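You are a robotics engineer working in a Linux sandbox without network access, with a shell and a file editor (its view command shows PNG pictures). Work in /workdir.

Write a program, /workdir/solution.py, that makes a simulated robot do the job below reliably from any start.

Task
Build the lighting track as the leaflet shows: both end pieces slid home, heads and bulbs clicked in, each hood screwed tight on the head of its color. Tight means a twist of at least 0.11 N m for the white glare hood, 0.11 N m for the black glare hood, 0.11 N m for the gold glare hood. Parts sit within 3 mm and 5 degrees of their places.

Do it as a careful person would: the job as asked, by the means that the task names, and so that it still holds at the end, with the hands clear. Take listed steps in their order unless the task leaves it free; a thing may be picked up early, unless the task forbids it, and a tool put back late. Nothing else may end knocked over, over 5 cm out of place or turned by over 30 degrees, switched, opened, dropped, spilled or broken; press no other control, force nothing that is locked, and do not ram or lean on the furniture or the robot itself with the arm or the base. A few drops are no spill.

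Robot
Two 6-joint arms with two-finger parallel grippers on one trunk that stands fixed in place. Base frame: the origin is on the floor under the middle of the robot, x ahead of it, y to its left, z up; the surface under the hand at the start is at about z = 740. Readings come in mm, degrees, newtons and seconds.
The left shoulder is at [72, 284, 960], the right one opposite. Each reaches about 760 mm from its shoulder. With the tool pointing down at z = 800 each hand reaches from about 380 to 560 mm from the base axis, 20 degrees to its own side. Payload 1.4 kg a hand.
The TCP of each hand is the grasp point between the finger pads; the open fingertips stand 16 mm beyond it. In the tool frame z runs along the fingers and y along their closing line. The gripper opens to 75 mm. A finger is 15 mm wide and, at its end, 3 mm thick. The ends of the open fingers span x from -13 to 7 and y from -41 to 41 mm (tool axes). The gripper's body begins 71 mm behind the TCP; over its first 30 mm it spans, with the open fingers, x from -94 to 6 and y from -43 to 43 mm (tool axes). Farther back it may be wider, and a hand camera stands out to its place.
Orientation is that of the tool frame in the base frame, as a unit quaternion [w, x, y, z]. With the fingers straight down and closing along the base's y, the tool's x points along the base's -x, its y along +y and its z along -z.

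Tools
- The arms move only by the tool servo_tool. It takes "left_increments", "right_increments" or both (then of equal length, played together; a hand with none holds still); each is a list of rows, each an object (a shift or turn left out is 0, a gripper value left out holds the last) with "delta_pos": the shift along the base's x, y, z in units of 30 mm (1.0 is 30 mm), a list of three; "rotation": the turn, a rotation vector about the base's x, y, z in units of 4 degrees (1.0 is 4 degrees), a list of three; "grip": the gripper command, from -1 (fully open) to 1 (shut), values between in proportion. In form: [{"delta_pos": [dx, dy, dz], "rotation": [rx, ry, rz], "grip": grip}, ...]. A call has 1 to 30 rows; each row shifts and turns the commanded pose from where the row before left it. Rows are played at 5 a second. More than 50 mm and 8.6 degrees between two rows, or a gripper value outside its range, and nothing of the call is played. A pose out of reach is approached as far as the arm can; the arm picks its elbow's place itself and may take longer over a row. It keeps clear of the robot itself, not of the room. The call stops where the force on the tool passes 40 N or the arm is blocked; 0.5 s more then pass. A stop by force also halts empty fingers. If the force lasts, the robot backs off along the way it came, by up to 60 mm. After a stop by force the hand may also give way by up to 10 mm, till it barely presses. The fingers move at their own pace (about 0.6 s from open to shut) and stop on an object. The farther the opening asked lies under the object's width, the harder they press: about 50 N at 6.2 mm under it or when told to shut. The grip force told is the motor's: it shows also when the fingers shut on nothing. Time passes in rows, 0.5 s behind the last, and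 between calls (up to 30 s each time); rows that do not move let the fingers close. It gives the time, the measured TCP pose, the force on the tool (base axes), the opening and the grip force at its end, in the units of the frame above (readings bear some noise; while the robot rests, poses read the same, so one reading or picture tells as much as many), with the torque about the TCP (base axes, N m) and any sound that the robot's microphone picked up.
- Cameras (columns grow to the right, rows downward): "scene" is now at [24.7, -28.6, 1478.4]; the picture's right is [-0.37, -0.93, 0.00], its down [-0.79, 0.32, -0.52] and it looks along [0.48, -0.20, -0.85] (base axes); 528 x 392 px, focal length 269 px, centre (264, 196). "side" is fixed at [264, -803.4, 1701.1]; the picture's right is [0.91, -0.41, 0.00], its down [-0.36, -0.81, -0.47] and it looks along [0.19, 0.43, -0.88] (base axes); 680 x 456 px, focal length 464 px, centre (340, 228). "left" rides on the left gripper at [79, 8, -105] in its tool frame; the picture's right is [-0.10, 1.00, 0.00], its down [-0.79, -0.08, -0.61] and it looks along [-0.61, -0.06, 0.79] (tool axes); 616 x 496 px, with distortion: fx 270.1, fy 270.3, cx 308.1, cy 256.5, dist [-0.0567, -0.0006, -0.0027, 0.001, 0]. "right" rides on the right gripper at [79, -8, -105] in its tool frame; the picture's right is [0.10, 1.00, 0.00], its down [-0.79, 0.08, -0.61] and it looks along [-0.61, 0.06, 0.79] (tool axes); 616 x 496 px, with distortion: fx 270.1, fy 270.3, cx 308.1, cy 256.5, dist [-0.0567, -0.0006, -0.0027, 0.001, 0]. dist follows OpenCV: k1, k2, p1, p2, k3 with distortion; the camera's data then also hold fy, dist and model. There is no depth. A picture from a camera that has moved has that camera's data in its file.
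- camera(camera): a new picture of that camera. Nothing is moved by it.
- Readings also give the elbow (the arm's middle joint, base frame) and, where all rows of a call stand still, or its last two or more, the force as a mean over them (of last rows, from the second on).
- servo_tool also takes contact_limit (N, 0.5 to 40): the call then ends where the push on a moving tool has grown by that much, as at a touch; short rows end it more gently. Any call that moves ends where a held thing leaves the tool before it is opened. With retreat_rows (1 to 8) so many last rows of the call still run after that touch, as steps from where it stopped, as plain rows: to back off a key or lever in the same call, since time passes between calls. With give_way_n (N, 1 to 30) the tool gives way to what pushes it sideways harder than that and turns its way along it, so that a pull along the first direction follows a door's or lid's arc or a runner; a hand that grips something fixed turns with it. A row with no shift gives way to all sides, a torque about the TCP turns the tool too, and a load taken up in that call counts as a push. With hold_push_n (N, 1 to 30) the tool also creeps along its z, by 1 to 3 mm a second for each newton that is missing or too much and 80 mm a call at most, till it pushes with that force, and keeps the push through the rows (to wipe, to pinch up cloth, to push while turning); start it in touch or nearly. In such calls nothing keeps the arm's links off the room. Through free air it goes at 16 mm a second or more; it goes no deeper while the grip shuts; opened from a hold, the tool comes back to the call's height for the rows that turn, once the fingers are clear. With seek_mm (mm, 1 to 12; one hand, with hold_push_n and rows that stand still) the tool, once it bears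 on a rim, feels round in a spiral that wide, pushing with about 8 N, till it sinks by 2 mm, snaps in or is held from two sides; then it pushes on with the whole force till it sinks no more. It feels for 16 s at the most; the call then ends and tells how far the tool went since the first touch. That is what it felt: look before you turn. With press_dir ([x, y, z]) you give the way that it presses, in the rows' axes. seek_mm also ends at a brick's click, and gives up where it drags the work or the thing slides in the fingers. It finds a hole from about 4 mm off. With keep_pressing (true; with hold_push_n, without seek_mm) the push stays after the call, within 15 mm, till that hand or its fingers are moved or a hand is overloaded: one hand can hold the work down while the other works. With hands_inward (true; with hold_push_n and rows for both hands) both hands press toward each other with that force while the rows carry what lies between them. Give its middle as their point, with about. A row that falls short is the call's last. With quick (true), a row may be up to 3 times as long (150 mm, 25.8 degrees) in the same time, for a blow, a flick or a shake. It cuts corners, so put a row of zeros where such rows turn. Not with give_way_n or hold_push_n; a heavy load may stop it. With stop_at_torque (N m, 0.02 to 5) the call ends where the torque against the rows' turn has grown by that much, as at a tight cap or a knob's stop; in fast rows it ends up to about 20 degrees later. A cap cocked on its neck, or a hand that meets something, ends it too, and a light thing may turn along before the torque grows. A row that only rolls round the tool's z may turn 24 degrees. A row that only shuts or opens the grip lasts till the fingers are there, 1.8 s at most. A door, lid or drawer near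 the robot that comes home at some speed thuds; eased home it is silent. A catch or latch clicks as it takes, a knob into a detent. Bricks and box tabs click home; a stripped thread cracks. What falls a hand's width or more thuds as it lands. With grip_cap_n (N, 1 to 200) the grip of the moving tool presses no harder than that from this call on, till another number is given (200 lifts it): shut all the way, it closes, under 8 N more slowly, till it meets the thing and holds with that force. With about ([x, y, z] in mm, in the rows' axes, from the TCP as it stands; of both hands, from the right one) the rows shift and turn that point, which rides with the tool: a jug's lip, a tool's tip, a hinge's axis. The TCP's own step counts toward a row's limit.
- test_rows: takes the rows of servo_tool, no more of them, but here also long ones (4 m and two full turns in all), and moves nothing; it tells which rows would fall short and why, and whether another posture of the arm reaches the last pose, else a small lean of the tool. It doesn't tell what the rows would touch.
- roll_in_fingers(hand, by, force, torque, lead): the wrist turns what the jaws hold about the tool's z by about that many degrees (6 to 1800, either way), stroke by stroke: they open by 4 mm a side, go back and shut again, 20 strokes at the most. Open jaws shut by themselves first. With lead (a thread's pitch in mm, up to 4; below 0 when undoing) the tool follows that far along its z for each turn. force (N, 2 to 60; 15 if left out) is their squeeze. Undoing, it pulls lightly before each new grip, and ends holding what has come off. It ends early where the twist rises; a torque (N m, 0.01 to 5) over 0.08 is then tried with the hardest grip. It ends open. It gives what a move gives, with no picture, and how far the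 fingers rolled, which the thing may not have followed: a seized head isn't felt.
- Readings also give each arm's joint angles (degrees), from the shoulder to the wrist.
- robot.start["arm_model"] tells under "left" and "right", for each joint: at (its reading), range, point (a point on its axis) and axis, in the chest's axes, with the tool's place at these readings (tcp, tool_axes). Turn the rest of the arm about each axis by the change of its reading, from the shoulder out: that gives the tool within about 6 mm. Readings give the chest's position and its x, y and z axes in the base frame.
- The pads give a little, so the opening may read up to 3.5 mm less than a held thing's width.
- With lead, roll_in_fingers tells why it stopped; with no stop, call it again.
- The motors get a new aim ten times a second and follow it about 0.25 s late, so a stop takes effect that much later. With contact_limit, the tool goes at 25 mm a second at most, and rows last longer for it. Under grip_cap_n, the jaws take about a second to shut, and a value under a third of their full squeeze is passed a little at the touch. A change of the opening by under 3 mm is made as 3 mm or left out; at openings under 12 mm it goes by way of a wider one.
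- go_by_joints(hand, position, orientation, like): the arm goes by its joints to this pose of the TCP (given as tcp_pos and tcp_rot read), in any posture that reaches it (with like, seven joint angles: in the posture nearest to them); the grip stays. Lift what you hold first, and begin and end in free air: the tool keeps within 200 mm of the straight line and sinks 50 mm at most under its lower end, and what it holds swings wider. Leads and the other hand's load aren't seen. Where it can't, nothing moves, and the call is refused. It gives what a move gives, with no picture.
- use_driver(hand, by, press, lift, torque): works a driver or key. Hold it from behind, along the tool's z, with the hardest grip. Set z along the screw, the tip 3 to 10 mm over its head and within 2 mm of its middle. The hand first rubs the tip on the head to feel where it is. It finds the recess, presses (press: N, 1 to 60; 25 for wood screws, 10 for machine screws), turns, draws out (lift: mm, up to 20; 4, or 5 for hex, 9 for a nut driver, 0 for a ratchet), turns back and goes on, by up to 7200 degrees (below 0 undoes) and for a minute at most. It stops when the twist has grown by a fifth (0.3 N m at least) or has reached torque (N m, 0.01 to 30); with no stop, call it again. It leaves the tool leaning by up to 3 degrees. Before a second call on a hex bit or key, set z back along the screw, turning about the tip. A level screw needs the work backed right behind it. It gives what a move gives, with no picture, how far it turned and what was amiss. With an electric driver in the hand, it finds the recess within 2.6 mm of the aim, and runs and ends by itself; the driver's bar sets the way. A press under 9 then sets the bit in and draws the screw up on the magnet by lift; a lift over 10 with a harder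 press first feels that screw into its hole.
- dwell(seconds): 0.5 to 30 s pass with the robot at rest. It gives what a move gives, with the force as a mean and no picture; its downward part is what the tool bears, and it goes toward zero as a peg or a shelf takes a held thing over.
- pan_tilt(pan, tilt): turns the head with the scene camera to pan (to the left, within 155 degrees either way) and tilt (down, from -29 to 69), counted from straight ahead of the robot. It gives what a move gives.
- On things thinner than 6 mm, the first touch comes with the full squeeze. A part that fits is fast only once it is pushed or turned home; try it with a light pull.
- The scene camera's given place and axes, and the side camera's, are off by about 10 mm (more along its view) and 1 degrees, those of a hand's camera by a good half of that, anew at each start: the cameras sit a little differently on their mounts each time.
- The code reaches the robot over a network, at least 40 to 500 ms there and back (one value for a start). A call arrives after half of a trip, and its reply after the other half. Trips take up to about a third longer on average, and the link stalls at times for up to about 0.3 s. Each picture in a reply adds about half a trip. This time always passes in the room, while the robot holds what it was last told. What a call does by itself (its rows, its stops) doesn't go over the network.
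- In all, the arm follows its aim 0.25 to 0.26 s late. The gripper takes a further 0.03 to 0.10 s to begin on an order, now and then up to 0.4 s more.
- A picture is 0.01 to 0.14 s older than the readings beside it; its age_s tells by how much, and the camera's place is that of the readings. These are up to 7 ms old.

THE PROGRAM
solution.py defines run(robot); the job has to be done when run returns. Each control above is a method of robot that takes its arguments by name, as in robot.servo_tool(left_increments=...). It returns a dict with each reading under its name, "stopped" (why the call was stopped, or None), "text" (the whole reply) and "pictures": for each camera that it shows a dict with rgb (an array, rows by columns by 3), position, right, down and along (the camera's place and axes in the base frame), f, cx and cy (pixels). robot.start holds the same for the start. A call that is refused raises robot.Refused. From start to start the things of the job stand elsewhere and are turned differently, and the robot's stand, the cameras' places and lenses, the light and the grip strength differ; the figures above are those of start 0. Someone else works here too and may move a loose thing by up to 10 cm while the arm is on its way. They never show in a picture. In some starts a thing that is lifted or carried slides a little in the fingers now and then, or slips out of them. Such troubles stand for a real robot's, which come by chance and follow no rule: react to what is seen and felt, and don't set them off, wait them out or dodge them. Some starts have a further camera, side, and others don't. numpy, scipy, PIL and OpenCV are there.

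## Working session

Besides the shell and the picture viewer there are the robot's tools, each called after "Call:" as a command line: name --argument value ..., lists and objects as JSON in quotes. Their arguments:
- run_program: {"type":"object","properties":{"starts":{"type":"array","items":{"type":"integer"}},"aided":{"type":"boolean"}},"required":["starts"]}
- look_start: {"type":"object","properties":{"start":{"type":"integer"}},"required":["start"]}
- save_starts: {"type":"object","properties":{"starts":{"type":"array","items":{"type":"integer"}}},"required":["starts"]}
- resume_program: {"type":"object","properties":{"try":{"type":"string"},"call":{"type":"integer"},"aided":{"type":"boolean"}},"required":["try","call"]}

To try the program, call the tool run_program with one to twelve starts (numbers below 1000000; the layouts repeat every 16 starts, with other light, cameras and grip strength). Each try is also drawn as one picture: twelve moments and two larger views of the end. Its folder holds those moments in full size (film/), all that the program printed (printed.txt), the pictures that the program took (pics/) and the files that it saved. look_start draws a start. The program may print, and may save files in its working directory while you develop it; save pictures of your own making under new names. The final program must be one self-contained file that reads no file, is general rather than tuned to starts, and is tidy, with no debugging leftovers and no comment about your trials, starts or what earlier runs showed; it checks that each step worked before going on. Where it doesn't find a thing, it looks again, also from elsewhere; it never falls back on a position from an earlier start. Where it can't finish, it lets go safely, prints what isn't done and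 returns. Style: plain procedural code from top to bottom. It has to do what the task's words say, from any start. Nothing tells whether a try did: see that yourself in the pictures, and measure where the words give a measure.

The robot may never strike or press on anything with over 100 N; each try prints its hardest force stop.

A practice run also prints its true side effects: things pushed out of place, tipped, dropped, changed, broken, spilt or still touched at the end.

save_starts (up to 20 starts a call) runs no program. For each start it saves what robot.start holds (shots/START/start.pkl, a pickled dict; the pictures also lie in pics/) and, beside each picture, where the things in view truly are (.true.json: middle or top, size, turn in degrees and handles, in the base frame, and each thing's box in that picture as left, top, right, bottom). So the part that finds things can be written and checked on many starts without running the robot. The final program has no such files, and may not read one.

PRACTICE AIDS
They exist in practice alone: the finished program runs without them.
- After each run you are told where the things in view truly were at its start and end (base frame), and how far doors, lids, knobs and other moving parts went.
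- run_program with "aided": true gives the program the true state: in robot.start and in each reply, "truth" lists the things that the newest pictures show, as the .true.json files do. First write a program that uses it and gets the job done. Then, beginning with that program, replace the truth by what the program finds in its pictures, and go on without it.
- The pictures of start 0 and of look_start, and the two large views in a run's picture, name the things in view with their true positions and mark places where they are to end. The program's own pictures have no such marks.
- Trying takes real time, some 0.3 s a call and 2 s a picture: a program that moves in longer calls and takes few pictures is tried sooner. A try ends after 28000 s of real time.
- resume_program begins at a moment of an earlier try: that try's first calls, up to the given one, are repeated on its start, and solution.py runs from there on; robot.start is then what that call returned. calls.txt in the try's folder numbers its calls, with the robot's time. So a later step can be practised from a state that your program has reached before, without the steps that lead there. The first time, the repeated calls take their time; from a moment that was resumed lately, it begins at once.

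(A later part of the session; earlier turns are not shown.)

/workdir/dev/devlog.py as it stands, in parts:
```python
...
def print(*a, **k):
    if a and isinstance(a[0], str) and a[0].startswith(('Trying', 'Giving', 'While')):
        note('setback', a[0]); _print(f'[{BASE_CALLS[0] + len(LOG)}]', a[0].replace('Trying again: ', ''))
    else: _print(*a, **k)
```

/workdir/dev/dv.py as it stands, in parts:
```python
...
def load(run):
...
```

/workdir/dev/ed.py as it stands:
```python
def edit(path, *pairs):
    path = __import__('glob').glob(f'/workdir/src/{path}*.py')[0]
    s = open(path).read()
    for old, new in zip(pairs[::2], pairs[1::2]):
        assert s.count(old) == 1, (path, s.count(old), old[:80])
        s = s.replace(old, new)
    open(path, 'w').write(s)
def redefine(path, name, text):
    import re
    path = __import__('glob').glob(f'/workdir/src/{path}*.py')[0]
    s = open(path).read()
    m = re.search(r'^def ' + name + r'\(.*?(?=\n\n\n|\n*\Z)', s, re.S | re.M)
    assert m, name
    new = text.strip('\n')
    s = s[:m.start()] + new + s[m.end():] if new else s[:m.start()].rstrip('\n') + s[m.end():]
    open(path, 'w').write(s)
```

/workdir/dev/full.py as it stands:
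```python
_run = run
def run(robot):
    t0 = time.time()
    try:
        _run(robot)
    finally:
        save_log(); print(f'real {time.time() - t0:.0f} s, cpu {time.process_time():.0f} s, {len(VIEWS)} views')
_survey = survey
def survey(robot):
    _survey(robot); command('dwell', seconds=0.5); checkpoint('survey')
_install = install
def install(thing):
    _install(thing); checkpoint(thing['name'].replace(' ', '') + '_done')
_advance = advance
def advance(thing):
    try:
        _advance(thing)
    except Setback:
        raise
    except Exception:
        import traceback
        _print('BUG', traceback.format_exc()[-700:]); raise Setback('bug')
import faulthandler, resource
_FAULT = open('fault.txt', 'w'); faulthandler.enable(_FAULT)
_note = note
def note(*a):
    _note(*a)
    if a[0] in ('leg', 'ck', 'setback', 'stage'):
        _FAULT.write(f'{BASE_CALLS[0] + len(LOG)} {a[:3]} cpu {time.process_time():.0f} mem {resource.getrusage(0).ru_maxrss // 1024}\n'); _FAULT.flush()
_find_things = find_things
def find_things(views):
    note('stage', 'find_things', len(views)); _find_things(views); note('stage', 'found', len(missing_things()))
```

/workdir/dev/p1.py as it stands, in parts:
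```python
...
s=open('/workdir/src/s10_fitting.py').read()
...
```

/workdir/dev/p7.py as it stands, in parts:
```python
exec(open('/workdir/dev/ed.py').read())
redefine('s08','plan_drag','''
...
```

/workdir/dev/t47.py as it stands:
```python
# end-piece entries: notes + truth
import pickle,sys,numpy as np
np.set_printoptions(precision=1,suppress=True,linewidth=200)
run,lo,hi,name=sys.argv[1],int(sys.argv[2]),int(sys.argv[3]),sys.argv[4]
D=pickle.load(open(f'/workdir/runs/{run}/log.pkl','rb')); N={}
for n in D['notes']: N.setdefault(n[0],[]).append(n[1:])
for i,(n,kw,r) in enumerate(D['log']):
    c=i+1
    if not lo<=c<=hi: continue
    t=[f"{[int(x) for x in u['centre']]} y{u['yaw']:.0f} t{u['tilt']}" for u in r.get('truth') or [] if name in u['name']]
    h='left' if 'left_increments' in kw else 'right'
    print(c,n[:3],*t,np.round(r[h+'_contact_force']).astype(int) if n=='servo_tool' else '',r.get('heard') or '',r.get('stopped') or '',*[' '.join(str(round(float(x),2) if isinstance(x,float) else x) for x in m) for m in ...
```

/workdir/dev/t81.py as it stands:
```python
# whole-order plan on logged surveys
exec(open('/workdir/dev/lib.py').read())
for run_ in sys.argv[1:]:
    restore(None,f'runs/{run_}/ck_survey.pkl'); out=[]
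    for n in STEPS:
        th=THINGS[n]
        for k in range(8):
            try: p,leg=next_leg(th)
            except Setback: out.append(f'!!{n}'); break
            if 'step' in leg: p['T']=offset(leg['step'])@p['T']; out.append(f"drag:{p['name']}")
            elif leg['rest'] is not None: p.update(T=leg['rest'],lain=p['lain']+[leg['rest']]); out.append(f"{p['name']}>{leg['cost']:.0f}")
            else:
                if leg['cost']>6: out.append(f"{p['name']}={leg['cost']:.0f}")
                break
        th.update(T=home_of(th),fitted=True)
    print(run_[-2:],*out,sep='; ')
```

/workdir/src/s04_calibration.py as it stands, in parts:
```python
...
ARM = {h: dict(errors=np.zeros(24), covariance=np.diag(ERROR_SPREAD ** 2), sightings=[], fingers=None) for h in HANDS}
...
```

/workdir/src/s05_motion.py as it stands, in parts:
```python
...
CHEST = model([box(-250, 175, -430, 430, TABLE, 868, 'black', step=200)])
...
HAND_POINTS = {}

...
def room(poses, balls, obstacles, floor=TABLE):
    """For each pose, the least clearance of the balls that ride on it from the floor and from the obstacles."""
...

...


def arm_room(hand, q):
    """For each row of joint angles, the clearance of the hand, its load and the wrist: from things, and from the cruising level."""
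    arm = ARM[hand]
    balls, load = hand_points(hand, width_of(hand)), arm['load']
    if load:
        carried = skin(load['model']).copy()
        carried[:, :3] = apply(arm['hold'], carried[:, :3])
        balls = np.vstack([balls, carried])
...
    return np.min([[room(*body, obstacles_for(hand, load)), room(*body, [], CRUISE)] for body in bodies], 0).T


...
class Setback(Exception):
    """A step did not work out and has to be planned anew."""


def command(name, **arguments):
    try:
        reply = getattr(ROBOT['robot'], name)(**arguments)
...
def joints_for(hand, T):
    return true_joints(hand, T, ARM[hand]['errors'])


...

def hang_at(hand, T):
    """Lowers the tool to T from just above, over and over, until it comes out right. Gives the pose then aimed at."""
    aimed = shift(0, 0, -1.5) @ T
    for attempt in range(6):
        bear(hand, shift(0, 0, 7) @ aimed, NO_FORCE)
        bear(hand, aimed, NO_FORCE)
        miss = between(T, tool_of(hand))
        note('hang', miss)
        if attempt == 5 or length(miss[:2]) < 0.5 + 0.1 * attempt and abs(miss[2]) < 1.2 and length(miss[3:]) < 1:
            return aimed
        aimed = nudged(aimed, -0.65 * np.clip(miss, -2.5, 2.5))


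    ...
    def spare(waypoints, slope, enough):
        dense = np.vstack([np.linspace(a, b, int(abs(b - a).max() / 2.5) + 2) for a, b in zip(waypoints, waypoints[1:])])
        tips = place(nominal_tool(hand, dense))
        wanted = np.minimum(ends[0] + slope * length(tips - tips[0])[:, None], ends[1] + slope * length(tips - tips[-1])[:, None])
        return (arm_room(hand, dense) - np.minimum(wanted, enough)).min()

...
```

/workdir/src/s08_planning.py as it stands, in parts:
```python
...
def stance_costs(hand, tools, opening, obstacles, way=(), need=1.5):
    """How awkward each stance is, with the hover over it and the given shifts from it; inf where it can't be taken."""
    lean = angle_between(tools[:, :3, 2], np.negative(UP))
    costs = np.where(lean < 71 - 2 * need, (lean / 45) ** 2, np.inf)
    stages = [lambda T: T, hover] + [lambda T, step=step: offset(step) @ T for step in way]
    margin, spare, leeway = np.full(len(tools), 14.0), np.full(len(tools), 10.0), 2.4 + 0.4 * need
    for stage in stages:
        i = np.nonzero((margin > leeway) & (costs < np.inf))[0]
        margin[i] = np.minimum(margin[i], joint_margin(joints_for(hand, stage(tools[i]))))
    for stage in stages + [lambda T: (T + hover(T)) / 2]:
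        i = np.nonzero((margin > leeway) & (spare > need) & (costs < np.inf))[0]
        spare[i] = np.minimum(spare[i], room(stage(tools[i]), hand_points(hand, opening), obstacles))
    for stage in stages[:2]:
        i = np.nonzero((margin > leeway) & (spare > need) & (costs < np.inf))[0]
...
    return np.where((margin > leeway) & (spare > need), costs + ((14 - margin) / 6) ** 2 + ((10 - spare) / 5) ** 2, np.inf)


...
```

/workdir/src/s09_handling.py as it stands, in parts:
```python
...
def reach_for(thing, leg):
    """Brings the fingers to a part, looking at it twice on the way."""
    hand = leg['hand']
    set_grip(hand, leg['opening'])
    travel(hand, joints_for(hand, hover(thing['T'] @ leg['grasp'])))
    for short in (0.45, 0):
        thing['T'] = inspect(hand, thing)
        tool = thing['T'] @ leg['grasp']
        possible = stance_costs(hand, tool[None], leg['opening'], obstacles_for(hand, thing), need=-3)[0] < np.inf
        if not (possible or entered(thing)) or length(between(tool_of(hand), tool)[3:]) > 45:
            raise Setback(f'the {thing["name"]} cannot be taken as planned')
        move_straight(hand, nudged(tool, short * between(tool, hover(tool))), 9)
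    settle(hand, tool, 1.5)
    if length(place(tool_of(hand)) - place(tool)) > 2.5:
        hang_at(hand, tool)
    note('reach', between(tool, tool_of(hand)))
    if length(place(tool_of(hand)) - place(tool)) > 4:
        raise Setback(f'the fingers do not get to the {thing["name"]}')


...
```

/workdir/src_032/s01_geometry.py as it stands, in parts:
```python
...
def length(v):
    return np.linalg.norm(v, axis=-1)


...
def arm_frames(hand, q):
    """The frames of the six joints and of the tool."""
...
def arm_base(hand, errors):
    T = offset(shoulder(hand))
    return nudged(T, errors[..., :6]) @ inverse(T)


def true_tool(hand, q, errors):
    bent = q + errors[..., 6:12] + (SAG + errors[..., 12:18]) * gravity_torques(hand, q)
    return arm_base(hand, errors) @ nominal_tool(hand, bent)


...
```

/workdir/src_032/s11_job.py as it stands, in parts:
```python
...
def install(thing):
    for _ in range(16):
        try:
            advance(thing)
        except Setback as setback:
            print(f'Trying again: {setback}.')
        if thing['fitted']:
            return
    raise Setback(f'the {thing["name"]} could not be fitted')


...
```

```bash
cd /workdir; export OMP_NUM_THREADS=1; python dev/t47.py 032_start50 192 236 "black track" | grep -v hang | cut -c1-170; python - <<'E'
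import pickle
D=pickle.load(open('/workdir/runs/032_start50/log.pkl','rb'))
print([(i+1,r['left_width'],r['right_width']) for i,(n,a,r) in enumerate(D['log']) if 198<i<218 and 'left_width' in r])
E
python dev/t47.py 032_start49 440 475 "spot bulb" | cut -c1-220 | sed 's/\[[0-9, -]*\] y[-0-9]* t[0-9]* //g'
```

```text
192 ser [523, 0, 768] y1 t84 [ 1 -4  1]  
193 ser [523, 0, 768] y1 t84 [-2 -4 -2]  
194 ser [523, 0, 768] y1 t84 [-2 -2  2]  
195 cam [523, 0, 768] y1 t84    inspect black head 0.71 0.96 [ 0.5  1.  -0.9  0.3  0.2 -0.3]
196 ser [523, 0, 768] y1 t84 [0 0 3]  
197 cam [523, 0, 768] y1 t84    inspect black head 0.74 0.95 [-1.1  1.2  0.4 -0.  -2.   0.4]
198 ser [523, 0, 768] y1 t84 [ 1 -1  1]  
199 ser [523, 0, 768] y1 t84 [-4 -1  0]   reach [ 1.2 -0.5 -0.4 -0.  -0.1 -0.3]
200 ser [523, 0, 768] y2 t84 [4 1 2]  
201 ser [519, -10, 815] y2 t83 [ 6  3 -4]  
202 cam [519, -10, 815] y2 t83    hold 0.79
203 ser [389, -77, 768] y80 t86 [ 0 -1  0] thud stopped in row 23 (right hand): the held thing left the tool; the commanded pose is now the measured one setback Trying ag
204 ser [389, -77, 768] y80 t86 [0 1 0]  
205 ser [389, -77, 768] y80 t86 [-1  0 -3]  
206 cam [389, -77, 768] y80 t86   
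207 ser [389, -77, 768] y80 t86 [-4 -4 -1]  
208 cam [389, -77, 768] y80 t86    stage find_things 2 stage found 0 leg black head right 6.49 True 75.0 12.32
209 ser [389, -77, 768] y80 t86 [-2 -3 -1]  
210 ser [389, -77, 768] y80 t86 [-3 -2  1]  
211 cam [389, -77, 768] y80 t86    inspect black head 0.7 0.96 [ 0.2 -0.3  0.7  1.9  1.5  2. ]
212 ser [389, -77, 768] y80 t86 [0 0 1]  
213 cam [389, -77, 768] y80 t86    inspect black head 0.75 0.95 [0.  0.9 0.3 0.6 0.  0.2]
214 ser [389, -77, 768] y80 t86 [-1  0  3]   reach [ 0.3 -0.3 -0.5 -0.1 -0.2 -0.1]
215 ser [389, -78, 768] y80 t86 [-2 -1  4]  
216 ser [372, -66, 766] y84 t74 [ 0  0 -1]  stopped in row 8 (right hand): the held thing left the tool; the commanded pose is now the measured one setback Trying again: 
217 ser [372, -66, 766] y84 t74 [-1 -1  0]  
218 ser [372, -66, 766] y84 t74 [3 2 0]  
219 cam [372, -66, 766] y84 t74   
220 ser [372, -66, 766] y84 t74 [2 0 0]  
221 cam [372, -66, 766] y84 t74    stage find_things 2 stage found 0 leg black head right 4.82 False 75.0 38.41
222 ser [372, -66, 766] y84 t74 [ 1  1 -1]  
223 ser [372, -66, 766] y84 t74 [ 1 -1  3]  
224 cam [372, -66, 766] y84 t74    inspect black head 0.77 0.89 [-0.5  1.  -0.1  0.   0.   0.1]
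225 ser [372, -66, 766] y84 t74 [-1 -3  3]  
226 cam [372, -66, 766] y84 t74    inspect black head 0.77 0.9 [ 0.6  0.6  0.6  0.   0.  -0.1]
227 ser [372, -66, 766] y84 t74 [-2 -1  3]  
228 ser [372, -66, 766] y84 t74 [-2  0  2]  
229 ser [372, -66, 766] y84 t74 [ 1  2 -3]   reach [-0.6  1.  -0.1  0.2 -0.1  0.1]
230 ser [372, -66, 766] y83 t74 [1 0 0]  
231 ser [348, -90, 808] y84 t73 [ 3  3 -5]  
232 cam [348, -90, 808] y84 t73    hold 0.73
233 ser [419, -90, 848] y-63 t16 [-3 -4 -2]  
234 ser [457, -77, 843] y-90 t0 [-3 -3 -1]  
235 cam [458, -77, 843] y-90 t0    hold 0.73
236 ser [458, -82, 824] y-90 t0 [0 0 2]  
[(200, 74.5, 56.0), (201, 74.5, 56.0), (203, 74.5, 0.0), (204, 74.5, 74.7), (205, 74.5, 74.7), (207, 74.5, 74.7), (209, 74.5, 74.7), (210, 74.5, 74.7), (212, 74.5, 74.7), (214, 74.5, 74.7), (215, 74.5, 57.6), (216, 74.5, 0.0), (217, 74.5, 75.1), (218, 74.5, 75.1)]
440 cam    seat 0.98 143.0 [-0.3 -0.3 -1.   0.  -0.2 -0. ] ck bulb2_done 1161.4 leg bulb 3 right 1.24 False 67 35.0
441 ser [ 4  2 -1]  
442 ser [-11   0  -1]  
443 cam    inspect bulb 3 0.83 0.86 [-0.9  0.4 -0.2 -0.   0.   0. ]
444 ser [-12  -2   0]  
445 cam    inspect bulb 3 0.8 0.81 [ 0.7  1.2  0.1  0.1 -0.1  0. ]
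446 ser [5 0 2]  
447 ser [ 1  0 -2]  
448 ser [-3  0 -1]  
449 ser [13  1 -2]  
450 ser [-12  -1   1]  
451 ser [ 0  0 -1]  
452 ser [-4  0  1]   hang [ 0.3 -0.5  1.  -0.   0.1 -0.2]
453 ser [-12  -1   1]  
454 ser [5 0 1]   hang [-1.7  0.2 -2.3 -0.1  0.6 -0.2]
455 ser [ 7  0 -2]  
456 ser [ 6  0 -1]   hang [-1.1  0.6 -2.3  0.   0.3 -0.1]
457 ser [-12   0   0]  
458 ser [ 9  1 -1]   hang [-0.6 -0.6 -2.8  0.   0.3 -0.1]
459 ser [ 8  1 -2]  
460 ser [ 8  1 -1]   hang [-0.6 -0.8 -0.8 -0.2  0.1 -0.1]
461 ser [10  1 -1]  
462 ser [-11   0   0]   hang [ 3.6  0.4  5.2 -0.  -0.9  0. ] reach [ 3.6  0.4  5.2 -0.  -0.9  0. ] setback Trying again: the fingers do not get to the
463 ser [-12  -1   0]  
464 ser [-2  0  0]  
465 ser [12  1 -2]   leg bulb 3 right 3.36 False 67 35.08
466 ser [12 -1 -1]  
467 ser [-10  -4   0]  
468 cam    inspect bulb 3 0.81 0.78 [-0.1  0.8 -0.1 -0.   0.  -0. ]
469 ser [-1  1  2]  
470 cam    inspect bulb 3 0.78 0.68 [ 1.  -3.1  0.1 -0.3  0.2 -0. ]
471 ser [0 1 3]  
472 ser [ 9  2 -1]  
473 ser [ 9  4 -1]  
474 ser [12  4 -2]  
475 ser [-12  -4   0]  
```

```bash
cd /workdir; export OMP_NUM_THREADS=1; python - <<'E'
exec(open('dev/ed.py').read())
edit('s05', '''def hang_at(hand, T):''', '''def hang_at(hand, T, slack=1):''', """length(miss[:2]) < 0.5 + 0.1 * attempt and abs(miss[2]) < 1.2 and length(miss[3:]) < 1:""",
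 """(np.array([length(miss[:2]), abs(miss[2]), length(miss[3:])]) / slack < [0.5 + 0.1 * attempt, 1.2, 1]).all():""")
edit('s09', """        hang_at(hand, tool)
""", """        hang_at(hand, tool, 2.5)
""")
E
cat > dev/t82.py <<'E'
import pickle,sys,glob,numpy as np,collections
np.set_printoptions(precision=1,suppress=True,linewidth=200)
C=collections.defaultdict(list); H=[]
for f in sorted(sum((glob.glob(f'/workdir/runs/{r}_start*/log.pkl') for r in sys.argv[1:]),[])):
    D=pickle.load(open(f,'rb')); cur=None
    for n in D['notes']:
        if n[1]=='ck' and n[2].endswith('lined'): cur=n[2][:-6]; kind=cur[-4:] if cur[:4]!='bulb' else 'bulb'; C[kind].append(0)
        if n[1] in('tap','land'):
            C[kind][-1]+=1
            if kind=='hood' and n[1]=='tap':
                tr={t['name']:t for t in D['log'][n[0]-2][2]['truth']}; col=cur[:-4]
                if col+' glare hood' in tr and col+' track head' in tr:
                    a=tr[col+' glare hood']; bs=[t for t in D['log'][n[0]-2][2]['truth'] if 'spot' in t['name']]; b=min(bs,key=lambda t:np.linalg.norm(np.subtract(t['centre'],a['centre'])))
                    H.append((*np.subtract(a['centre'],b['centre']),a['tilt'],n[2][2]))
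for k,v in C.items(): print(k,np.bincount(v))
H=np.array([h for h in H if h[3]<30]); ok=H[:,4]<23.5; r=np.hypot(H[:,0],H[:,1])
for lo,hi in ((0,.5),(.5,1.2),(1.2,1.7),(1.7,2.5),(2.5,9)): s=(r>=lo)&(r<hi); print(lo,hi,s.sum(),ok[s].mean().round(2), 'depth',np.percentile(H[s,4],[10,50,90]))
print(H[~ok])
E
python dev/t82.py 028 029 032
```

```text
feed [ 0 30  1  0  1]
dcap [ 0 26  4]
head [ 0 78 10  2]
bulb [ 0 87]
hood [ 0 84  6  1  1  0  0  0  3]
0 0.5 17 1.0 depth [15.3 18.3 19.8]
0.5 1.2 43 0.98 depth [16.3 18.6 20.4]
1.2 1.7 16 1.0 depth [17.1 18.2 20.1]
1.7 2.5 20 0.55 depth [17.4 22.9 25.9]
2.5 9 4 0.0 depth [24.3 24.8 25.1]
[[ 1.   2.  48.   0.  24.9]
 [ 0.   2.  48.   0.  24. ]
 [-1.   2.  48.   1.  25.2]
 [ 1.   2.  48.   0.  26.1]
 [ 1.   2.  48.   1.  25.4]
 [-3.  -1.  49.   1.  25. ]
 [-2.   0.  49.   0.  24.2]
 [-4.   2.  48.   1.  24.6]
 [-2.   1.  48.   1.  25.6]
 [-3.   1.  49.   1.  24.1]
 [-2.  -1.  48.   0.  25.9]
 [ 2.  -3.  48.   1.  25.1]
 [ 0.   1.  48.   0.  26.3]
 [ 2.   0.  48.   0.  27.3]]
```

```bash
cd /workdir; export OMP_NUM_THREADS=1; grep -l BUG runs/0{28,29,32}_*/printed.txt; python - <<'E'
exec(open('dev/ed.py').read())
edit('s05', """WRIST_BALLS = np.array([[0, 0, 0, 45.0], [0, 0, -60, 40], [48, 0, -35, 38], [48, 0, -74, 40], [70, 0, -74, 44]])
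""", """FOREARM_BALLS = np.array([[x, 0, 60, 40.0] for x in (125, 165, 205)])
WRIST_BALLS = np.array([[0, 0, 0, 45.0], [0, 0, -60, 40], [48, 0, -35, 38], [48, 0, -74, 40], [70, 0, -74, 44]])
""", """def wrist_at(hand, q):
    return arm_base(hand, ARM[hand]['errors']) @ arm_frames(hand, q)[3]
""", '''def links_at(hand, q):
    """The forearm and the wrist at rows of joint angles: for each its poses and the balls that ride on it."""
    frames, base = arm_frames(hand, q), arm_base(hand, ARM[hand]['errors'])
    return [(base @ frames[2], FOREARM_BALLS), (base @ frames[3], WRIST_BALLS)]
''', """    bodies = [(true_tool(hand, q, arm['errors']), balls), (wrist_at(hand, q), WRIST_BALLS)]
""", """    bodies = [(true_tool(hand, q, arm['errors']), balls)] + links_at(hand, q)
""", "the clearance of the hand, its load and the wrist:", "the clearance of the arm and its load:",
'''    """A step did not work out and has to be planned anew."""
''', '''    """A step did not work out and has to be planned anew."""


TROUBLES = (Setback, ValueError, IndexError, cv2.error)   # the last three come of a picture or a search that yields nothing
''')
edit('s08', """        spare[i] = np.minimum(spare[i], room(wrist_at(hand, joints_for(hand, stage(tools[i]))), WRIST_BALLS, obstacles) - 3)
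""", """        for link in links_at(hand, joints_for(hand, stage(tools[i]))):
            spare[i] = np.minimum(spare[i], room(*link, obstacles) - 3)
""")
edit('s11', """        except Setback as setback:
            print(f'Trying again""", """        except TROUBLES as setback:
            print(f'Trying again""", """        except Setback as setback:
            print(f'While""", """        except TROUBLES as setback:
            print(f'While""", """    except Setback as setback:
        print(f'Giving""", """    except TROUBLES as setback:
        print(f'Giving""")
E
(python dev/t81.py 032_start{48,49,56,59} > /tmp/a.txt &  python dev/t81.py 032_start{57,53,50} 028_start31 > /tmp/b.txt; wait); cat /tmp/a.txt /tmp/b.txt; cat dev/mock.py | head -30 | cut -c1-200
```

```text
48; end cap>11; black head>8; gold head>7
49; white head>6; black head>9; gold head>6
56; gold head>5; drag:end cap; bulb 2>5; end cap>17; black hood>15; gold hood>9
59; white head>13; black head>7; gold head>6; white hood>5; black hood=6
57; drag:power feed; power feed>13; white head>8; black head>8
53; black head>5; gold head>12; white hood>5
50; white head>5; black head>11; gold head>9; bulb 2>8
31; bulb 3>5; end cap>10; white head>10; black head>7; gold head>7
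# kinematic mock robot: pictures are replayed stills
import pickle,numpy as np
class Mock:
    class Refused(Exception): pass
    def __init__(s,N,start,head):
        s.N=N; s.start=start; s.head=head; s.t=0; s.calls=0
        s.T={h:N['nominal_tool'](h,np.delete(start[h+'_joint angles'],2)) for h in ('left','right')}; s.w={'left':75.,'right':75.}
    def reply(s):
        r={'time':s.t,'stopped':None,'text':''}
        for h,T in s.T.items():
            x,y,z,w=s.N['Rotation'].from_matrix(T[:3,:3]).as_quat(); r[h+'_tcp_rot']=[w,x,y,z]; r[h+'_tcp_pos']=T[:3,3].tolist(); r[h+'_joint angles']=np.insert(s.N['nominal_joints'](h,T),2,0).tolist(
        return r
    def servo_tool(s,**kw):
        s.calls+=1
        for h in s.T:
            for r in kw.get(h+'_increments',[]):
                d=np.r_[np.array(r.get('delta_pos',[0,0,0]))*30,np.array(r.get('rotation',[0,0,0]))*4]
                assert np.linalg.norm(d[:3])<=50 and np.linalg.norm(d[3:])<=8.6,d
                s.T[h]=s.N['nudged'](s.T[h],d); s.t+=.2
        s.t+=.5; return s.reply()
    def pan_tilt(s,**kw): return s.reply()
    def camera(s,camera): return {'pictures':{camera:s.head if camera=='scene' else s.start['pictures'][camera]}}
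```

```bash
cd /workdir && cp -r src src_033 && dev/build.sh devlog.py full.py && cat src/s01_geometry.py src/s05_motion.py
```

```text
2491 solution.py
"""Builds the lighting track: both end pieces, three heads, three bulbs and three hoods.

Lengths are in mm and angles in degrees. Poses are 4x4 matrices, often stacked.
The work frame has the table top at z = TABLE and is tied to the track. Each arm is
calibrated against the track through its own camera before anything is touched.
"""
import cv2
import numpy as np
from scipy import fft
from scipy.optimize import least_squares
from scipy.spatial import ConvexHull
from scipy.spatial.transform import Rotation

TABLE = 740.0
HANDS = ('left', 'right')
SIDE = {'left': 1, 'right': -1}
COLOURS = ('white', 'black', 'gold')   # order of the heads from the left, as in the leaflet
STEPS = (['power feed', 'end cap'] + [f'{colour} head' for colour in COLOURS]
         + ['bulb 1', 'bulb 2', 'bulb 3'] + [f'{colour} hood' for colour in COLOURS])
RANDOM = np.random.default_rng(0)


# ---------------------------------------------------------------- poses

def shift(x, y, z):
    x, y, z = np.broadcast_arrays(x, y, z)
    T = np.zeros(x.shape + (4, 4)) + np.eye(4)
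    T[..., :3, 3] = np.stack([x, y, z], -1)
    return T


def offset(v):
    return shift(*np.moveaxis(np.asarray(v, float), -1, 0))


def turn(axis, angle):
    a = np.radians(angle)
    i, j = (axis + 1) % 3, (axis + 2) % 3
    T = np.zeros(np.shape(a) + (4, 4)) + np.eye(4)
    T[..., i, i] = T[..., j, j] = np.cos(a)
    T[..., j, i] = np.sin(a)
    T[..., i, j] = -np.sin(a)
    return T


def rx(angle):
    return turn(0, angle)


def ry(angle):
    return turn(1, angle)


def rz(angle):
    return turn(2, angle)


def pose(R, p):
    T = offset(p)
    T[..., :3, :3] = R
    return T


def place(T):
    return T[..., :3, 3]


def inverse(T):
    R = np.swapaxes(T[..., :3, :3], -1, -2)
    return pose(R, -(R @ place(T)[..., None])[..., 0])


def apply(T, points):
    points = np.asarray(points, float)
    if points.ndim == 1:
        return T[..., :3, :3] @ points + place(T)
    return points @ np.swapaxes(T[..., :3, :3], -1, -2) + place(T)[..., None, :]


def length(v):
    return np.linalg.norm(v, axis=-1)


def unit(v):
    v = np.asarray(v, float)
    return v / np.maximum(length(v), 1e-12)[..., None]


def nudged(T, step):
    """T shifted by step[:3] and turned about its own origin by the rotation vector step[3:]."""
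    step = np.asarray(step, float)
    R = Rotation.from_rotvec(np.radians(step[..., 3:]).reshape(-1, 3)).as_matrix().reshape(step.shape[:-1] + (3, 3))
    return pose(R @ T[..., :3, :3], place(T) + step[..., :3])


def turned_about(point, rotation):
    """The motion that turns by a rotation vector about a point."""
    rotation = np.asarray(rotation, float)
    return nudged(offset(point), np.concatenate([0 * rotation, rotation], -1)) @ offset(np.negative(point))


def between(A, B):
    """The step that nudges A onto B."""
    R = B[..., :3, :3] @ np.swapaxes(A[..., :3, :3], -1, -2)
    vector = Rotation.from_matrix(R.reshape(-1, 3, 3)).as_rotvec().reshape(R.shape[:-2] + (3,))
    return np.concatenate([place(B) - place(A), np.degrees(vector)], -1)


def angle_between(a, b):
    return np.degrees(np.arccos(np.clip((unit(a) * unit(b)).sum(-1), -1, 1)))


def grid(*axes):
    """All combinations of the given values, as one flat array for each axis."""
    return [a.ravel() for a in np.meshgrid(*axes, indexing='ij')]


DOWN = ry(180)   # fingers straight down, closing along y


# ---------------------------------------------------------------- arm kinematics

JOINT_LOW = np.array([-148, -88, 20, -88, 2, -118.0])
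JOINT_HIGH = np.array([173, 118, 175, 88, 178, 118.0])
UPPER_ARM, FOREARM, CRANK = 264.0, np.hypot(245, 60), np.degrees(np.arctan2(60, 245))
WRIST_TO_TOOL = shift(-44, 0, -166.3) @ DOWN
SAG = np.array([0, 0.04, 0.1, 0.3, 1.0, 3.0])   # usual give of the joints, degrees per N m


def shoulder(hand):
    return np.array([60, 300 * SIDE[hand], 960.0])


def arm_frames(hand, q):
    """The frames of the six joints and of the tool."""
    s, q = SIDE[hand], np.moveaxis(q, -1, 0)
    frames = [offset(shoulder(hand)) @ rz(-s * q[0])]
    for link in (shift(20, 0, 0) @ ry(q[1]), shift(0, 0, UPPER_ARM) @ ry(q[2] - 90), shift(245, 0, 60) @ ry(q[3] - 90),
                 shift(0, 0, -74) @ rx(s * (q[4] - 90)), rz(s * q[5]), WRIST_TO_TOOL):
        frames.append(frames[-1] @ link)
    return frames


def nominal_tool(hand, q):
    return arm_frames(hand, q)[-1]


def stretch(elbow):
    """The distance from the shoulder's joint to the wrist's at this angle of the elbow."""
    return np.sqrt(UPPER_ARM ** 2 + FOREARM ** 2 + 2 * UPPER_ARM * FOREARM * np.cos(np.radians(elbow - CRANK)))


def nominal_joints(hand, T):
    """Joint angles for a tool pose; each millimetre out of reach takes the elbow a degree below its range."""
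    s, W = SIDE[hand], T @ inverse(WRIST_TO_TOOL)
    w = place(W) - shoulder(hand)
    swing = np.degrees(np.arctan2(w[..., 1], w[..., 0]))
    M = rz(-swing) @ W
    pitch = np.arctan2(M[..., 0, 2], M[..., 2, 2])
    out = np.hypot(w[..., 0], w[..., 1]) - 20 + 74 * np.sin(pitch)
    up = w[..., 2] + 74 * np.cos(pitch)
    reach = np.minimum(np.hypot(out, up), stretch(JOINT_LOW[2]))
    bend = np.arccos(np.clip((reach ** 2 - UPPER_ARM ** 2 - FOREARM ** 2) / (2 * UPPER_ARM * FOREARM), -1, 1))
    upper = np.degrees(np.arctan2(out, up) - np.arctan2(FOREARM * np.sin(bend), UPPER_ARM + FOREARM * np.cos(bend)))
    elbow = np.degrees(bend) + CRANK
    return np.stack([-s * swing, upper, elbow + reach - np.hypot(out, up), np.degrees(pitch) + 180 - upper - elbow,
                     90 + s * np.degrees(np.arcsin(np.clip(-M[..., 1, 2], -1, 1))),
                     s * np.degrees(np.arctan2(M[..., 1, 0], M[..., 1, 1]))], -1)


def joint_axes(hand, frames):
    s = SIDE[hand]
    return [sign * frame[..., :3, axis] for frame, axis, sign in zip(frames, (2, 1, 1, 1, 0, 2), (-s, 1, 1, 1, s, s))]


def gravity_torques(hand, q):
    frames = arm_frames(hand, q)
    p = [place(f) for f in frames]
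    masses = [(1.3, (p[1] + p[2]) / 2, 1), (1.0, (p[2] + p[3]) / 2, 2), (0.45, (p[3] + p[4]) / 2, 3),
              (0.4, p[4], 4), (0.7, apply(frames[6], [-38, 0, -95]), 5)]
    torques = []
    for j, axis in enumerate(joint_axes(hand, frames)):
        moment = sum(9.81e-3 * kg * (centre - p[j]) for kg, centre, last in masses if last >= j)
        torques.append(moment[..., 0] * axis[..., 1] - moment[..., 1] * axis[..., 0])
    return np.stack(torques, -1)


def joint_torques(hand, q, force):
    """The joints' torques (N m) that make the tool bear on something with this force (N)."""
    frames = arm_frames(hand, q)
    return np.stack([(np.cross(place(frames[6]) - place(frame), force) * axis).sum(-1) / 1000
                     for frame, axis in zip(frames, joint_axes(hand, frames))], -1)


# An arm's errors: its base (0:6), its joints' zeros (6:12), their give (12:18) and its camera's mount (18:24).

def arm_base(hand, errors):
    T = offset(shoulder(hand))
    return nudged(T, errors[..., :6]) @ inverse(T)


def true_tool(hand, q, errors):
    bent = q + errors[..., 6:12] + (SAG + errors[..., 12:18]) * gravity_torques(hand, q)
    return arm_base(hand, errors) @ nominal_tool(hand, bent)


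def true_joints(hand, T, errors):
    """The joint readings at which the tool truly stands at T."""
    q = nominal_joints(hand, inverse(arm_base(hand, errors)) @ T) - errors[6:12]
    return q - (SAG + errors[12:18]) * gravity_torques(hand, within_limits(q))


def camera_mount(hand, errors):
    s = SIDE[hand]
    axes = [[-0.0975 * s, -0.7885, -0.6073], [0.9952, -0.0772 * s, -0.0595 * s], [0, -0.6102, 0.7922]]
    return nudged(pose(Rotation.from_matrix(axes).as_matrix(), [78.9, 8 * s, -104.5]), errors[..., 18:24])


def joint_margin(q):
    """How far the joints are from their limits; a nearly stretched elbow counts by the reach that is left."""
    reach_left = stretch(JOINT_LOW[2]) - stretch(np.maximum(q[..., 2], JOINT_LOW[2]))
    return np.minimum(np.minimum(q - JOINT_LOW, JOINT_HIGH - q).min(-1), reach_left / 1.2)


def within_limits(q, margin=0.5):
    return np.clip(q, JOINT_LOW + margin, JOINT_HIGH - margin)


# ---------------------------------------------------------------- clearance

OPEN = 75.0
FAR = 40.0   # clearances are not told apart beyond this
CHEST = model([box(-250, 175, -430, 430, TABLE, 868, 'black', step=200)])
FOREARM_BALLS = np.array([[x, 0, 60, 40.0] for x in (125, 165, 205)])
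WRIST_BALLS = np.array([[0, 0, 0, 45.0], [0, 0, -60, 40], [48, 0, -35, 38], [48, 0, -74, 40], [70, 0, -74, 44]])
HAND_POINTS = {}


def hand_points(hand, width):
    """Points on the fingers and balls round the rest of the hand: rows of x, y, z, radius in the tool frame."""
    key = (hand, round(width))
    if key not in HAND_POINTS:
        rows = []
        for z in (16, 8, 0, -10, -20, -32, -45, -58):
            back = np.interp(z, (-58, 13, 16), (-72, -6.5, -5))
            thick = np.interp(z, (-58, -13, 16), (27, 7.7, 2.6))
            for x in np.linspace(back, 6.6, int((6.6 - back) / 11) + 2):
                rows += [(x, s * (width / 2 + y), z, 0) for s in (1, -1) for y in (0, thick)]
        rows += [(x, s * (width / 2 + y), -58, 3) for x in (-81, -70) for s in (1, -1) for y in (3, 26)]
        rows += [(-97, s * (width / 2 + y), -55, 3) for s in (1, -1) for y in (14, 27)]
        half = max(36, width / 2 + 18)
        rows += [(x, y, -76, 11) for x in np.linspace(-85, -2, 6) for y in np.linspace(-half, half, 7)]
        rows += [(-44, 0, z, 34) for z in (-105, -135, -165, -195)]
        rows += [(x, 4 * SIDE[hand], -114, 10) for x in (0, 15, 30, 45, 60)]
        HAND_POINTS[key] = np.array(rows)
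    camera = apply(camera_mount(hand, ARM[hand]['errors']), np.stack(grid((-15, 0, 15), (-9, 0, 9), (-3, -19)), -1))
    return np.vstack([HAND_POINTS[key], np.pad(camera, ((0, 0), (0, 1)), constant_values=5)]).astype(np.float32)


def skin(shape):
    """Points all over a model, as rows of x, y, z, 0."""
    if 'skin' not in shape:
        rows = [shape['edges'][::3, :3]]
        a = np.arange(16) * np.pi / 8
        for r0, z0, r1, z1, _, _ in shape['cones']:
            rows += [np.c_[r * np.cos(a), r * np.sin(a), z + 0 * a] for r, z in np.linspace((r0, z0), (r1, z1), 4)[1:-1]]
        shape['skin'] = np.pad(np.vstack(rows), ((0, 0), (0, 1))).astype(np.float32)
    return shape['skin']


def room(poses, balls, obstacles, floor=TABLE):
    """For each pose, the least clearance of the balls that ride on it from the floor and from the obstacles."""
    if len(poses) > 2000:
        return np.concatenate([room(some, balls, obstacles, floor) for some in np.array_split(poses, len(poses) // 2000 + 1)])
    points, radii = balls[:, :3], balls[:, 3]
    least = np.minimum((poses[:, 2, :3] @ points.T - radii).min(1) + poses[:, 2, 3] - floor, FAR)
    extent = (length(points) + radii).max()
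    for obstacle in obstacles:
        hull, local = obstacle['model']['hull'], inverse(obstacle['T']) @ poses
        middle, half = (hull.max(0) + hull.min(0)) / 2, (hull.max(0) - hull.min(0)) / 2
        near = np.nonzero((least > -15) & (length(np.maximum(abs(place(local) - middle) - half, 0)) < extent + FAR))[0]
        for first in range(0, len(near), 200):
            rows = near[first:first + 200]
            X = apply(local[rows], points)
            i, j = np.nonzero((abs(X - middle) - half).max(-1) - radii < least[rows, None])
            if len(i):
                np.minimum.at(least, rows[i], gap(obstacle['model'], X[i, j]) - radii[j])
    return least


def obstacles_for(hand, *left_out):
    return known_things(*left_out) + [dict(model=CHEST, T=arm_base(hand, ARM[hand]['errors']))]


def links_at(hand, q):
    """The forearm and the wrist at rows of joint angles: for each its poses and the balls that ride on it."""
    frames, base = arm_frames(hand, q), arm_base(hand, ARM[hand]['errors'])
    return [(base @ frames[2], FOREARM_BALLS), (base @ frames[3], WRIST_BALLS)]


def arm_room(hand, q):
    """For each row of joint angles, the clearance of the arm and its load: from things, and from the cruising level."""
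    arm = ARM[hand]
    balls, load = hand_points(hand, width_of(hand)), arm['load']
    if load:
        carried = skin(load['model']).copy()
        carried[:, :3] = apply(arm['hold'], carried[:, :3])
        balls = np.vstack([balls, carried])
    bodies = [(true_tool(hand, q, arm['errors']), balls)] + links_at(hand, q)
    return np.min([[room(*body, obstacles_for(hand, load)), room(*body, [], CRUISE)] for body in bodies], 0).T


# ---------------------------------------------------------------- moving

ROBOT = {}
FRICTION = np.array([0.08, 0.22, 0.12, 0.5, 0.55, 0.45])   # how far each joint trails its aim
STIFFNESS = np.array([5.3, 5.3, 5.2, 0.215, 0.195, 0.17])   # N m for each degree that it is held behind its aim
MOST_LAG = 19.5       # a joint that is held farther behind counts as blocked
CRUISE = TABLE + 62   # journeys pass above every loose part
NO_FORCE = np.zeros(3)


class Setback(Exception):
    """A step did not work out and has to be planned anew."""


TROUBLES = (Setback, ValueError, IndexError, cv2.error)   # the last three come of a picture or a search that yields nothing


def command(name, **arguments):
    try:
        reply = getattr(ROBOT['robot'], name)(**arguments)
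    except ROBOT['robot'].Refused as refusal:
        raise Setback(f'{name} was refused: {refusal}') from None
    if 'left_tcp_pos' in reply:
        ROBOT['reading'] = reply
    return reply


def joints_of(hand):
    """The joint angles, worked out from the tool's reading, which is the finer one."""
    reading = ROBOT['reading']
    w, x, y, z = reading[hand + '_tcp_rot']
    told = np.delete(np.array(reading[hand + '_joint angles'], float), 2)
    q = nominal_joints(hand, pose(Rotation.from_quat([x, y, z, w]).as_matrix(), reading[hand + '_tcp_pos']))
    return q if abs(q - told).max() < 0.5 else told


def width_of(hand):
    return float(ROBOT['reading'][hand + '_width'])


def tool_of(hand):
    return true_tool(hand, joints_of(hand), ARM[hand]['errors'])


def joints_for(hand, T):
    return true_joints(hand, T, ARM[hand]['errors'])


def reachable(hand, T):
    """Joint angles within their limits that give the pose, or all but give it."""
    q = within_limits(joints_for(hand, T))
    if length(place(true_tool(hand, q, ARM[hand]['errors'])) - place(T)).max() > 8:
        raise Setback('a pose is out of reach')
    return q


def rows_for(poses):
    steps = between(poses[:-1], poses[1:])
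    return [{'delta_pos': (s[:3] / 30).tolist(), 'rotation': (s[3:] / 4).tolist()} for s in steps]


def send(hand, aims, force, rest=1):
    """Takes the joints' aims through the given rows, which are meant to bring about the force. Gives the last reply."""
    arm = ARM[hand]
    arm['force'] = force
    aims = np.vstack([joints_of(hand) + arm['lag'], within_limits(np.vstack([aims] + [aims[-1]] * rest))])
    rows = rows_for(nominal_tool(hand, aims))
    for first in range(0, len(rows), 30):
        reply = command('servo_tool', **{hand + '_increments': rows[first:first + 30]})
        arm['heard'] += str(reply.get('heard') or '')
        if reply['stopped']:
            break
    arm['lag'] = np.zeros(6) if reply['stopped'] else aims[-1] - joints_of(hand)
    check_load(hand)
    return reply


def check_load(hand):
    """Makes sure that the fingers still stand apart by what they took."""
    arm = ARM[hand]
    thing = arm['load']
    if thing and width_of(hand) < 0.6 * arm['span']:
        thing['T'] = tool_of(hand) @ arm['hold']
        arm.update(load=None, hold=None)
        lose(thing)
        raise Setback(f'the {thing["name"]} slipped out of the fingers')


def play(hand, path, rest=1):
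    """Follows rows of joint angles through free air, aiming ahead by the joints' friction."""
    lag, aims = ARM[hand]['lag'], []
    for step, target in zip(np.diff(np.vstack([joints_of(hand), path]), axis=0), path):
        change = np.where(abs(step) > 0.004, np.sign(step) * FRICTION, np.clip(lag, -FRICTION, FRICTION)) - lag
        lag = lag + np.sign(change) * np.minimum(abs(change), np.maximum(0.55 * FRICTION, 0.3 * abs(change)))
        aims.append(target + lag)
    reply = send(hand, aims, NO_FORCE, rest)
    ARM[hand]['lag'] = np.clip(ARM[hand]['lag'], -FRICTION, FRICTION)
    return reply


def paced(hand, waypoints, pace):
    """Rows along a line through joint waypoints, eased in and out, at up to pace mm a row."""
    dense = np.vstack([waypoints[:1]] + [np.linspace(a, b, 13)[1:] for a, b in zip(waypoints, waypoints[1:])])
    poses = nominal_tool(hand, dense)
    steps = between(poses[:-1], poses[1:])
    effort = np.r_[0, np.cumsum(np.maximum(length(steps[:, :3]), 5.6 * length(steps[:, 3:])) + 1e-9)]
    count = int(np.ceil(effort[-1] / pace)) + 3
    speeds = np.minimum(np.minimum(np.arange(count) + 1, np.arange(count, 0, -1) * 0.6), 2)
    speeds = speeds if speeds.max() / speeds.sum() * effort[-1] <= pace * 1.1 else np.ones(count)
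    marks = np.cumsum(speeds) / speeds.sum() * effort[-1]
    return np.stack([np.interp(marks, effort, column) for column in dense.T], -1)


def line_to(hand, T):
    """Joint waypoints of the straight way from where the tool is to T."""
    start = tool_of(hand)
    step = between(start, T)
    count = int(max(length(step[:3]) / 15, length(step[3:]) / 4)) + 2
    return np.vstack([joints_of(hand), reachable(hand, nudged(start, np.linspace(0, 1, count)[1:, None] * step))])


def move_straight(hand, T, pace):
    if play(hand, paced(hand, line_to(hand, T), pace))['stopped']:
        raise Setback('the hand has met something')


def settle(hand, T, tolerance=1.0):
    """Trims the tool onto T."""
    for _ in range(4):
        miss = between(tool_of(hand), T)
        if length(miss[:3]) < tolerance and length(miss[3:]) < 0.6 * tolerance:
            return
        force = ROBOT['reading'][hand + '_contact_force']
        if force[2] > 15 or length(force) > 24:
            raise Setback('the hand has met something')
        move_straight(hand, T, 5)


def pressing_aim(hand, T, force):
    """Joint aims beyond the pose T, at which the tool stands at T if it meets this force."""
    q = reachable(hand, T)
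    torques = joint_torques(hand, q, force)
    torques /= max(abs(torques / STIFFNESS).max() / MOST_LAG, 1)
    return q + torques * (1 / STIFFNESS + SAG + ARM[hand]['errors'][12:18])


def bear(hand, T, force, rows=4):
    """Lets the tool bear on the work at T with this force (N), without its soft wrist turning aside."""
    start, aim = joints_of(hand) + ARM[hand]['lag'], pressing_aim(hand, T, force)
    step = between(nominal_tool(hand, start), nominal_tool(hand, aim))
    rows = max(rows, int(length(step[:3]) / 20) + 1, int(length(step[3:]) / 4) + 1)
    return send(hand, np.linspace(start, aim, rows + 1)[1:], force)


def bear_along(hand, poses, force):
    """Like bear for a row of poses from the present one on, aiming ahead by the joints' friction."""
    aims = np.array([pressing_aim(hand, T, force) for T in poses])
    return send(hand, aims[1:] + FRICTION * np.clip(np.diff(aims, axis=0) / 0.3, -1, 1), force)


def hang_at(hand, T, slack=1):
    """Lowers the tool to T from just above, over and over, until it comes out right. Gives the pose then aimed at."""
    aimed = shift(0, 0, -1.5) @ T
    for attempt in range(6):
        bear(hand, shift(0, 0, 7) @ aimed, NO_FORCE)
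        bear(hand, aimed, NO_FORCE)
        miss = between(T, tool_of(hand))
        note('hang', miss)
        if attempt == 5 or (np.array([length(miss[:2]), abs(miss[2]), length(miss[3:])]) / slack < [0.5 + 0.1 * attempt, 1.2, 1]).all():
            return aimed
        aimed = nudged(aimed, -0.65 * np.clip(miss, -2.5, 2.5))


def loaded_tool(hand):
    """The tool's pose, allowing for how the joints give under what it bears on."""
    arm, q = ARM[hand], joints_of(hand)
    most = 1.5 * abs(joint_torques(hand, q, arm['force'])) + 2
    torques = np.clip(STIFFNESS * (arm['lag'] - np.clip(arm['lag'], -FRICTION, FRICTION)), -most, most)
    return true_tool(hand, q - (SAG + arm['errors'][12:18]) * torques, arm['errors'])


def route(hand, goal):
    """Joint waypoints to the goal that keep the hand and its load clear, or None."""
    start = joints_of(hand)
    ends = arm_room(hand, np.array([start, goal])) - [2, 5]

    def spare(waypoints, slope, enough):
        dense = np.vstack([np.linspace(a, b, int(abs(b - a).max() / 2.5) + 2) for a, b in zip(waypoints, waypoints[1:])])
        tips = place(nominal_tool(hand, dense))
        wanted = np.minimum(ends[0] + slope * length(tips - tips[0])[:, None], ends[1] + slope * length(tips - tips[-1])[:, None])
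        return (arm_room(hand, dense) - np.minimum(wanted, enough)).min()

    def raised(q, height):
        T = true_tool(hand, q, ARM[hand]['errors'])
        inward = unit((shoulder(hand) - place(T)) * [1, 1, 0])
        options = joints_for(hand, offset(np.array([0, 0, height]) + np.arange(0, 1.6, 0.3)[:, None] * height * inward) @ T)
        return within_limits(options[np.argmax(np.minimum(joint_margin(options), 3))], 3)

    tries = [[start, goal]]
    for height in (30, 60, 100, 150):
        first, middle, last = (raised(q, height) for q in (start, (start + goal) / 2, goal))
        tries += [[start, *vias, goal] for vias in ([middle], [first], [last], [first, last], [first, middle, last])]
    for height in (40, 90) * 20:
        via = raised(within_limits((start + goal) / 2 + RANDOM.normal(0, 18, 6), 8), 100)
        tries.append([start, raised(start, height), via, raised(goal, height), goal])
    for slope, enough in ((0.15, 22), (0.03, 22), (0, 22), (0, (8, -25))):
        for waypoints in map(np.array, tries):
            if spare(waypoints, slope, enough) >= 0:
                return waypoints
    return None


def travel(hand, goal):
    """Takes the hand to the joint angles by a clear way, with the other hand parked."""
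    other = HANDS[hand == 'left']
    if not ARM[other]['parked'] and not ARM[hand].get('parking'):
        park(other)
    ARM[hand]['parked'] = False
    for _ in range(3):
        waypoints = route(hand, goal)
        if waypoints is None:
            raise Setback('no clear way')
        reply = play(hand, paced(hand, waypoints, 30 if ARM[hand]['load'] else 40), rest=2)
        if ARM[hand]['load'] and reply['stopped']:
            raise Setback(f'stopped on the way: {reply["stopped"]}')
        if abs(joints_of(hand) - goal).max() < 2.5:
            return
    raise Setback('the arm does not get there')


def park(hand):
    """Swings the arm out to its own side, clear of the other arm and of the head camera's sight."""
    ARM[hand]['parking'] = True
    try:
        travel(hand, nominal_joints(hand, shift(150, 580 * SIDE[hand], 1010) @ rz(72 * SIDE[hand]) @ DOWN))
    finally:
        ARM[hand]['parking'] = False
    ARM[hand]['parked'] = True


def set_grip(hand, width):
    grip = float(np.clip(1 - 2 * width / OPEN, -1, 1))
    command('servo_tool', **{hand + '_increments': [{'grip': grip}]})


def look(hand):
    view = make_view(command('camera', camera=hand)['pictures'][hand], hand)
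    view.update(q=joints_of(hand), width=width_of(hand))
    pose_view(view)
    sort_tones(view)
    return view


def look_from_head(pan=0):
    command('pan_tilt', pan=pan, tilt=55)
    view = make_view(command('camera', camera='scene')['pictures']['scene'], 'scene')
    covered = np.zeros(view['inside'].shape, np.uint8)
    paint(covered, view, CHEST, np.eye(4), {'black': 1})
    view['clear'] = view['inside'] & (covered == 0)
    sort_tones(view)
    return view
```

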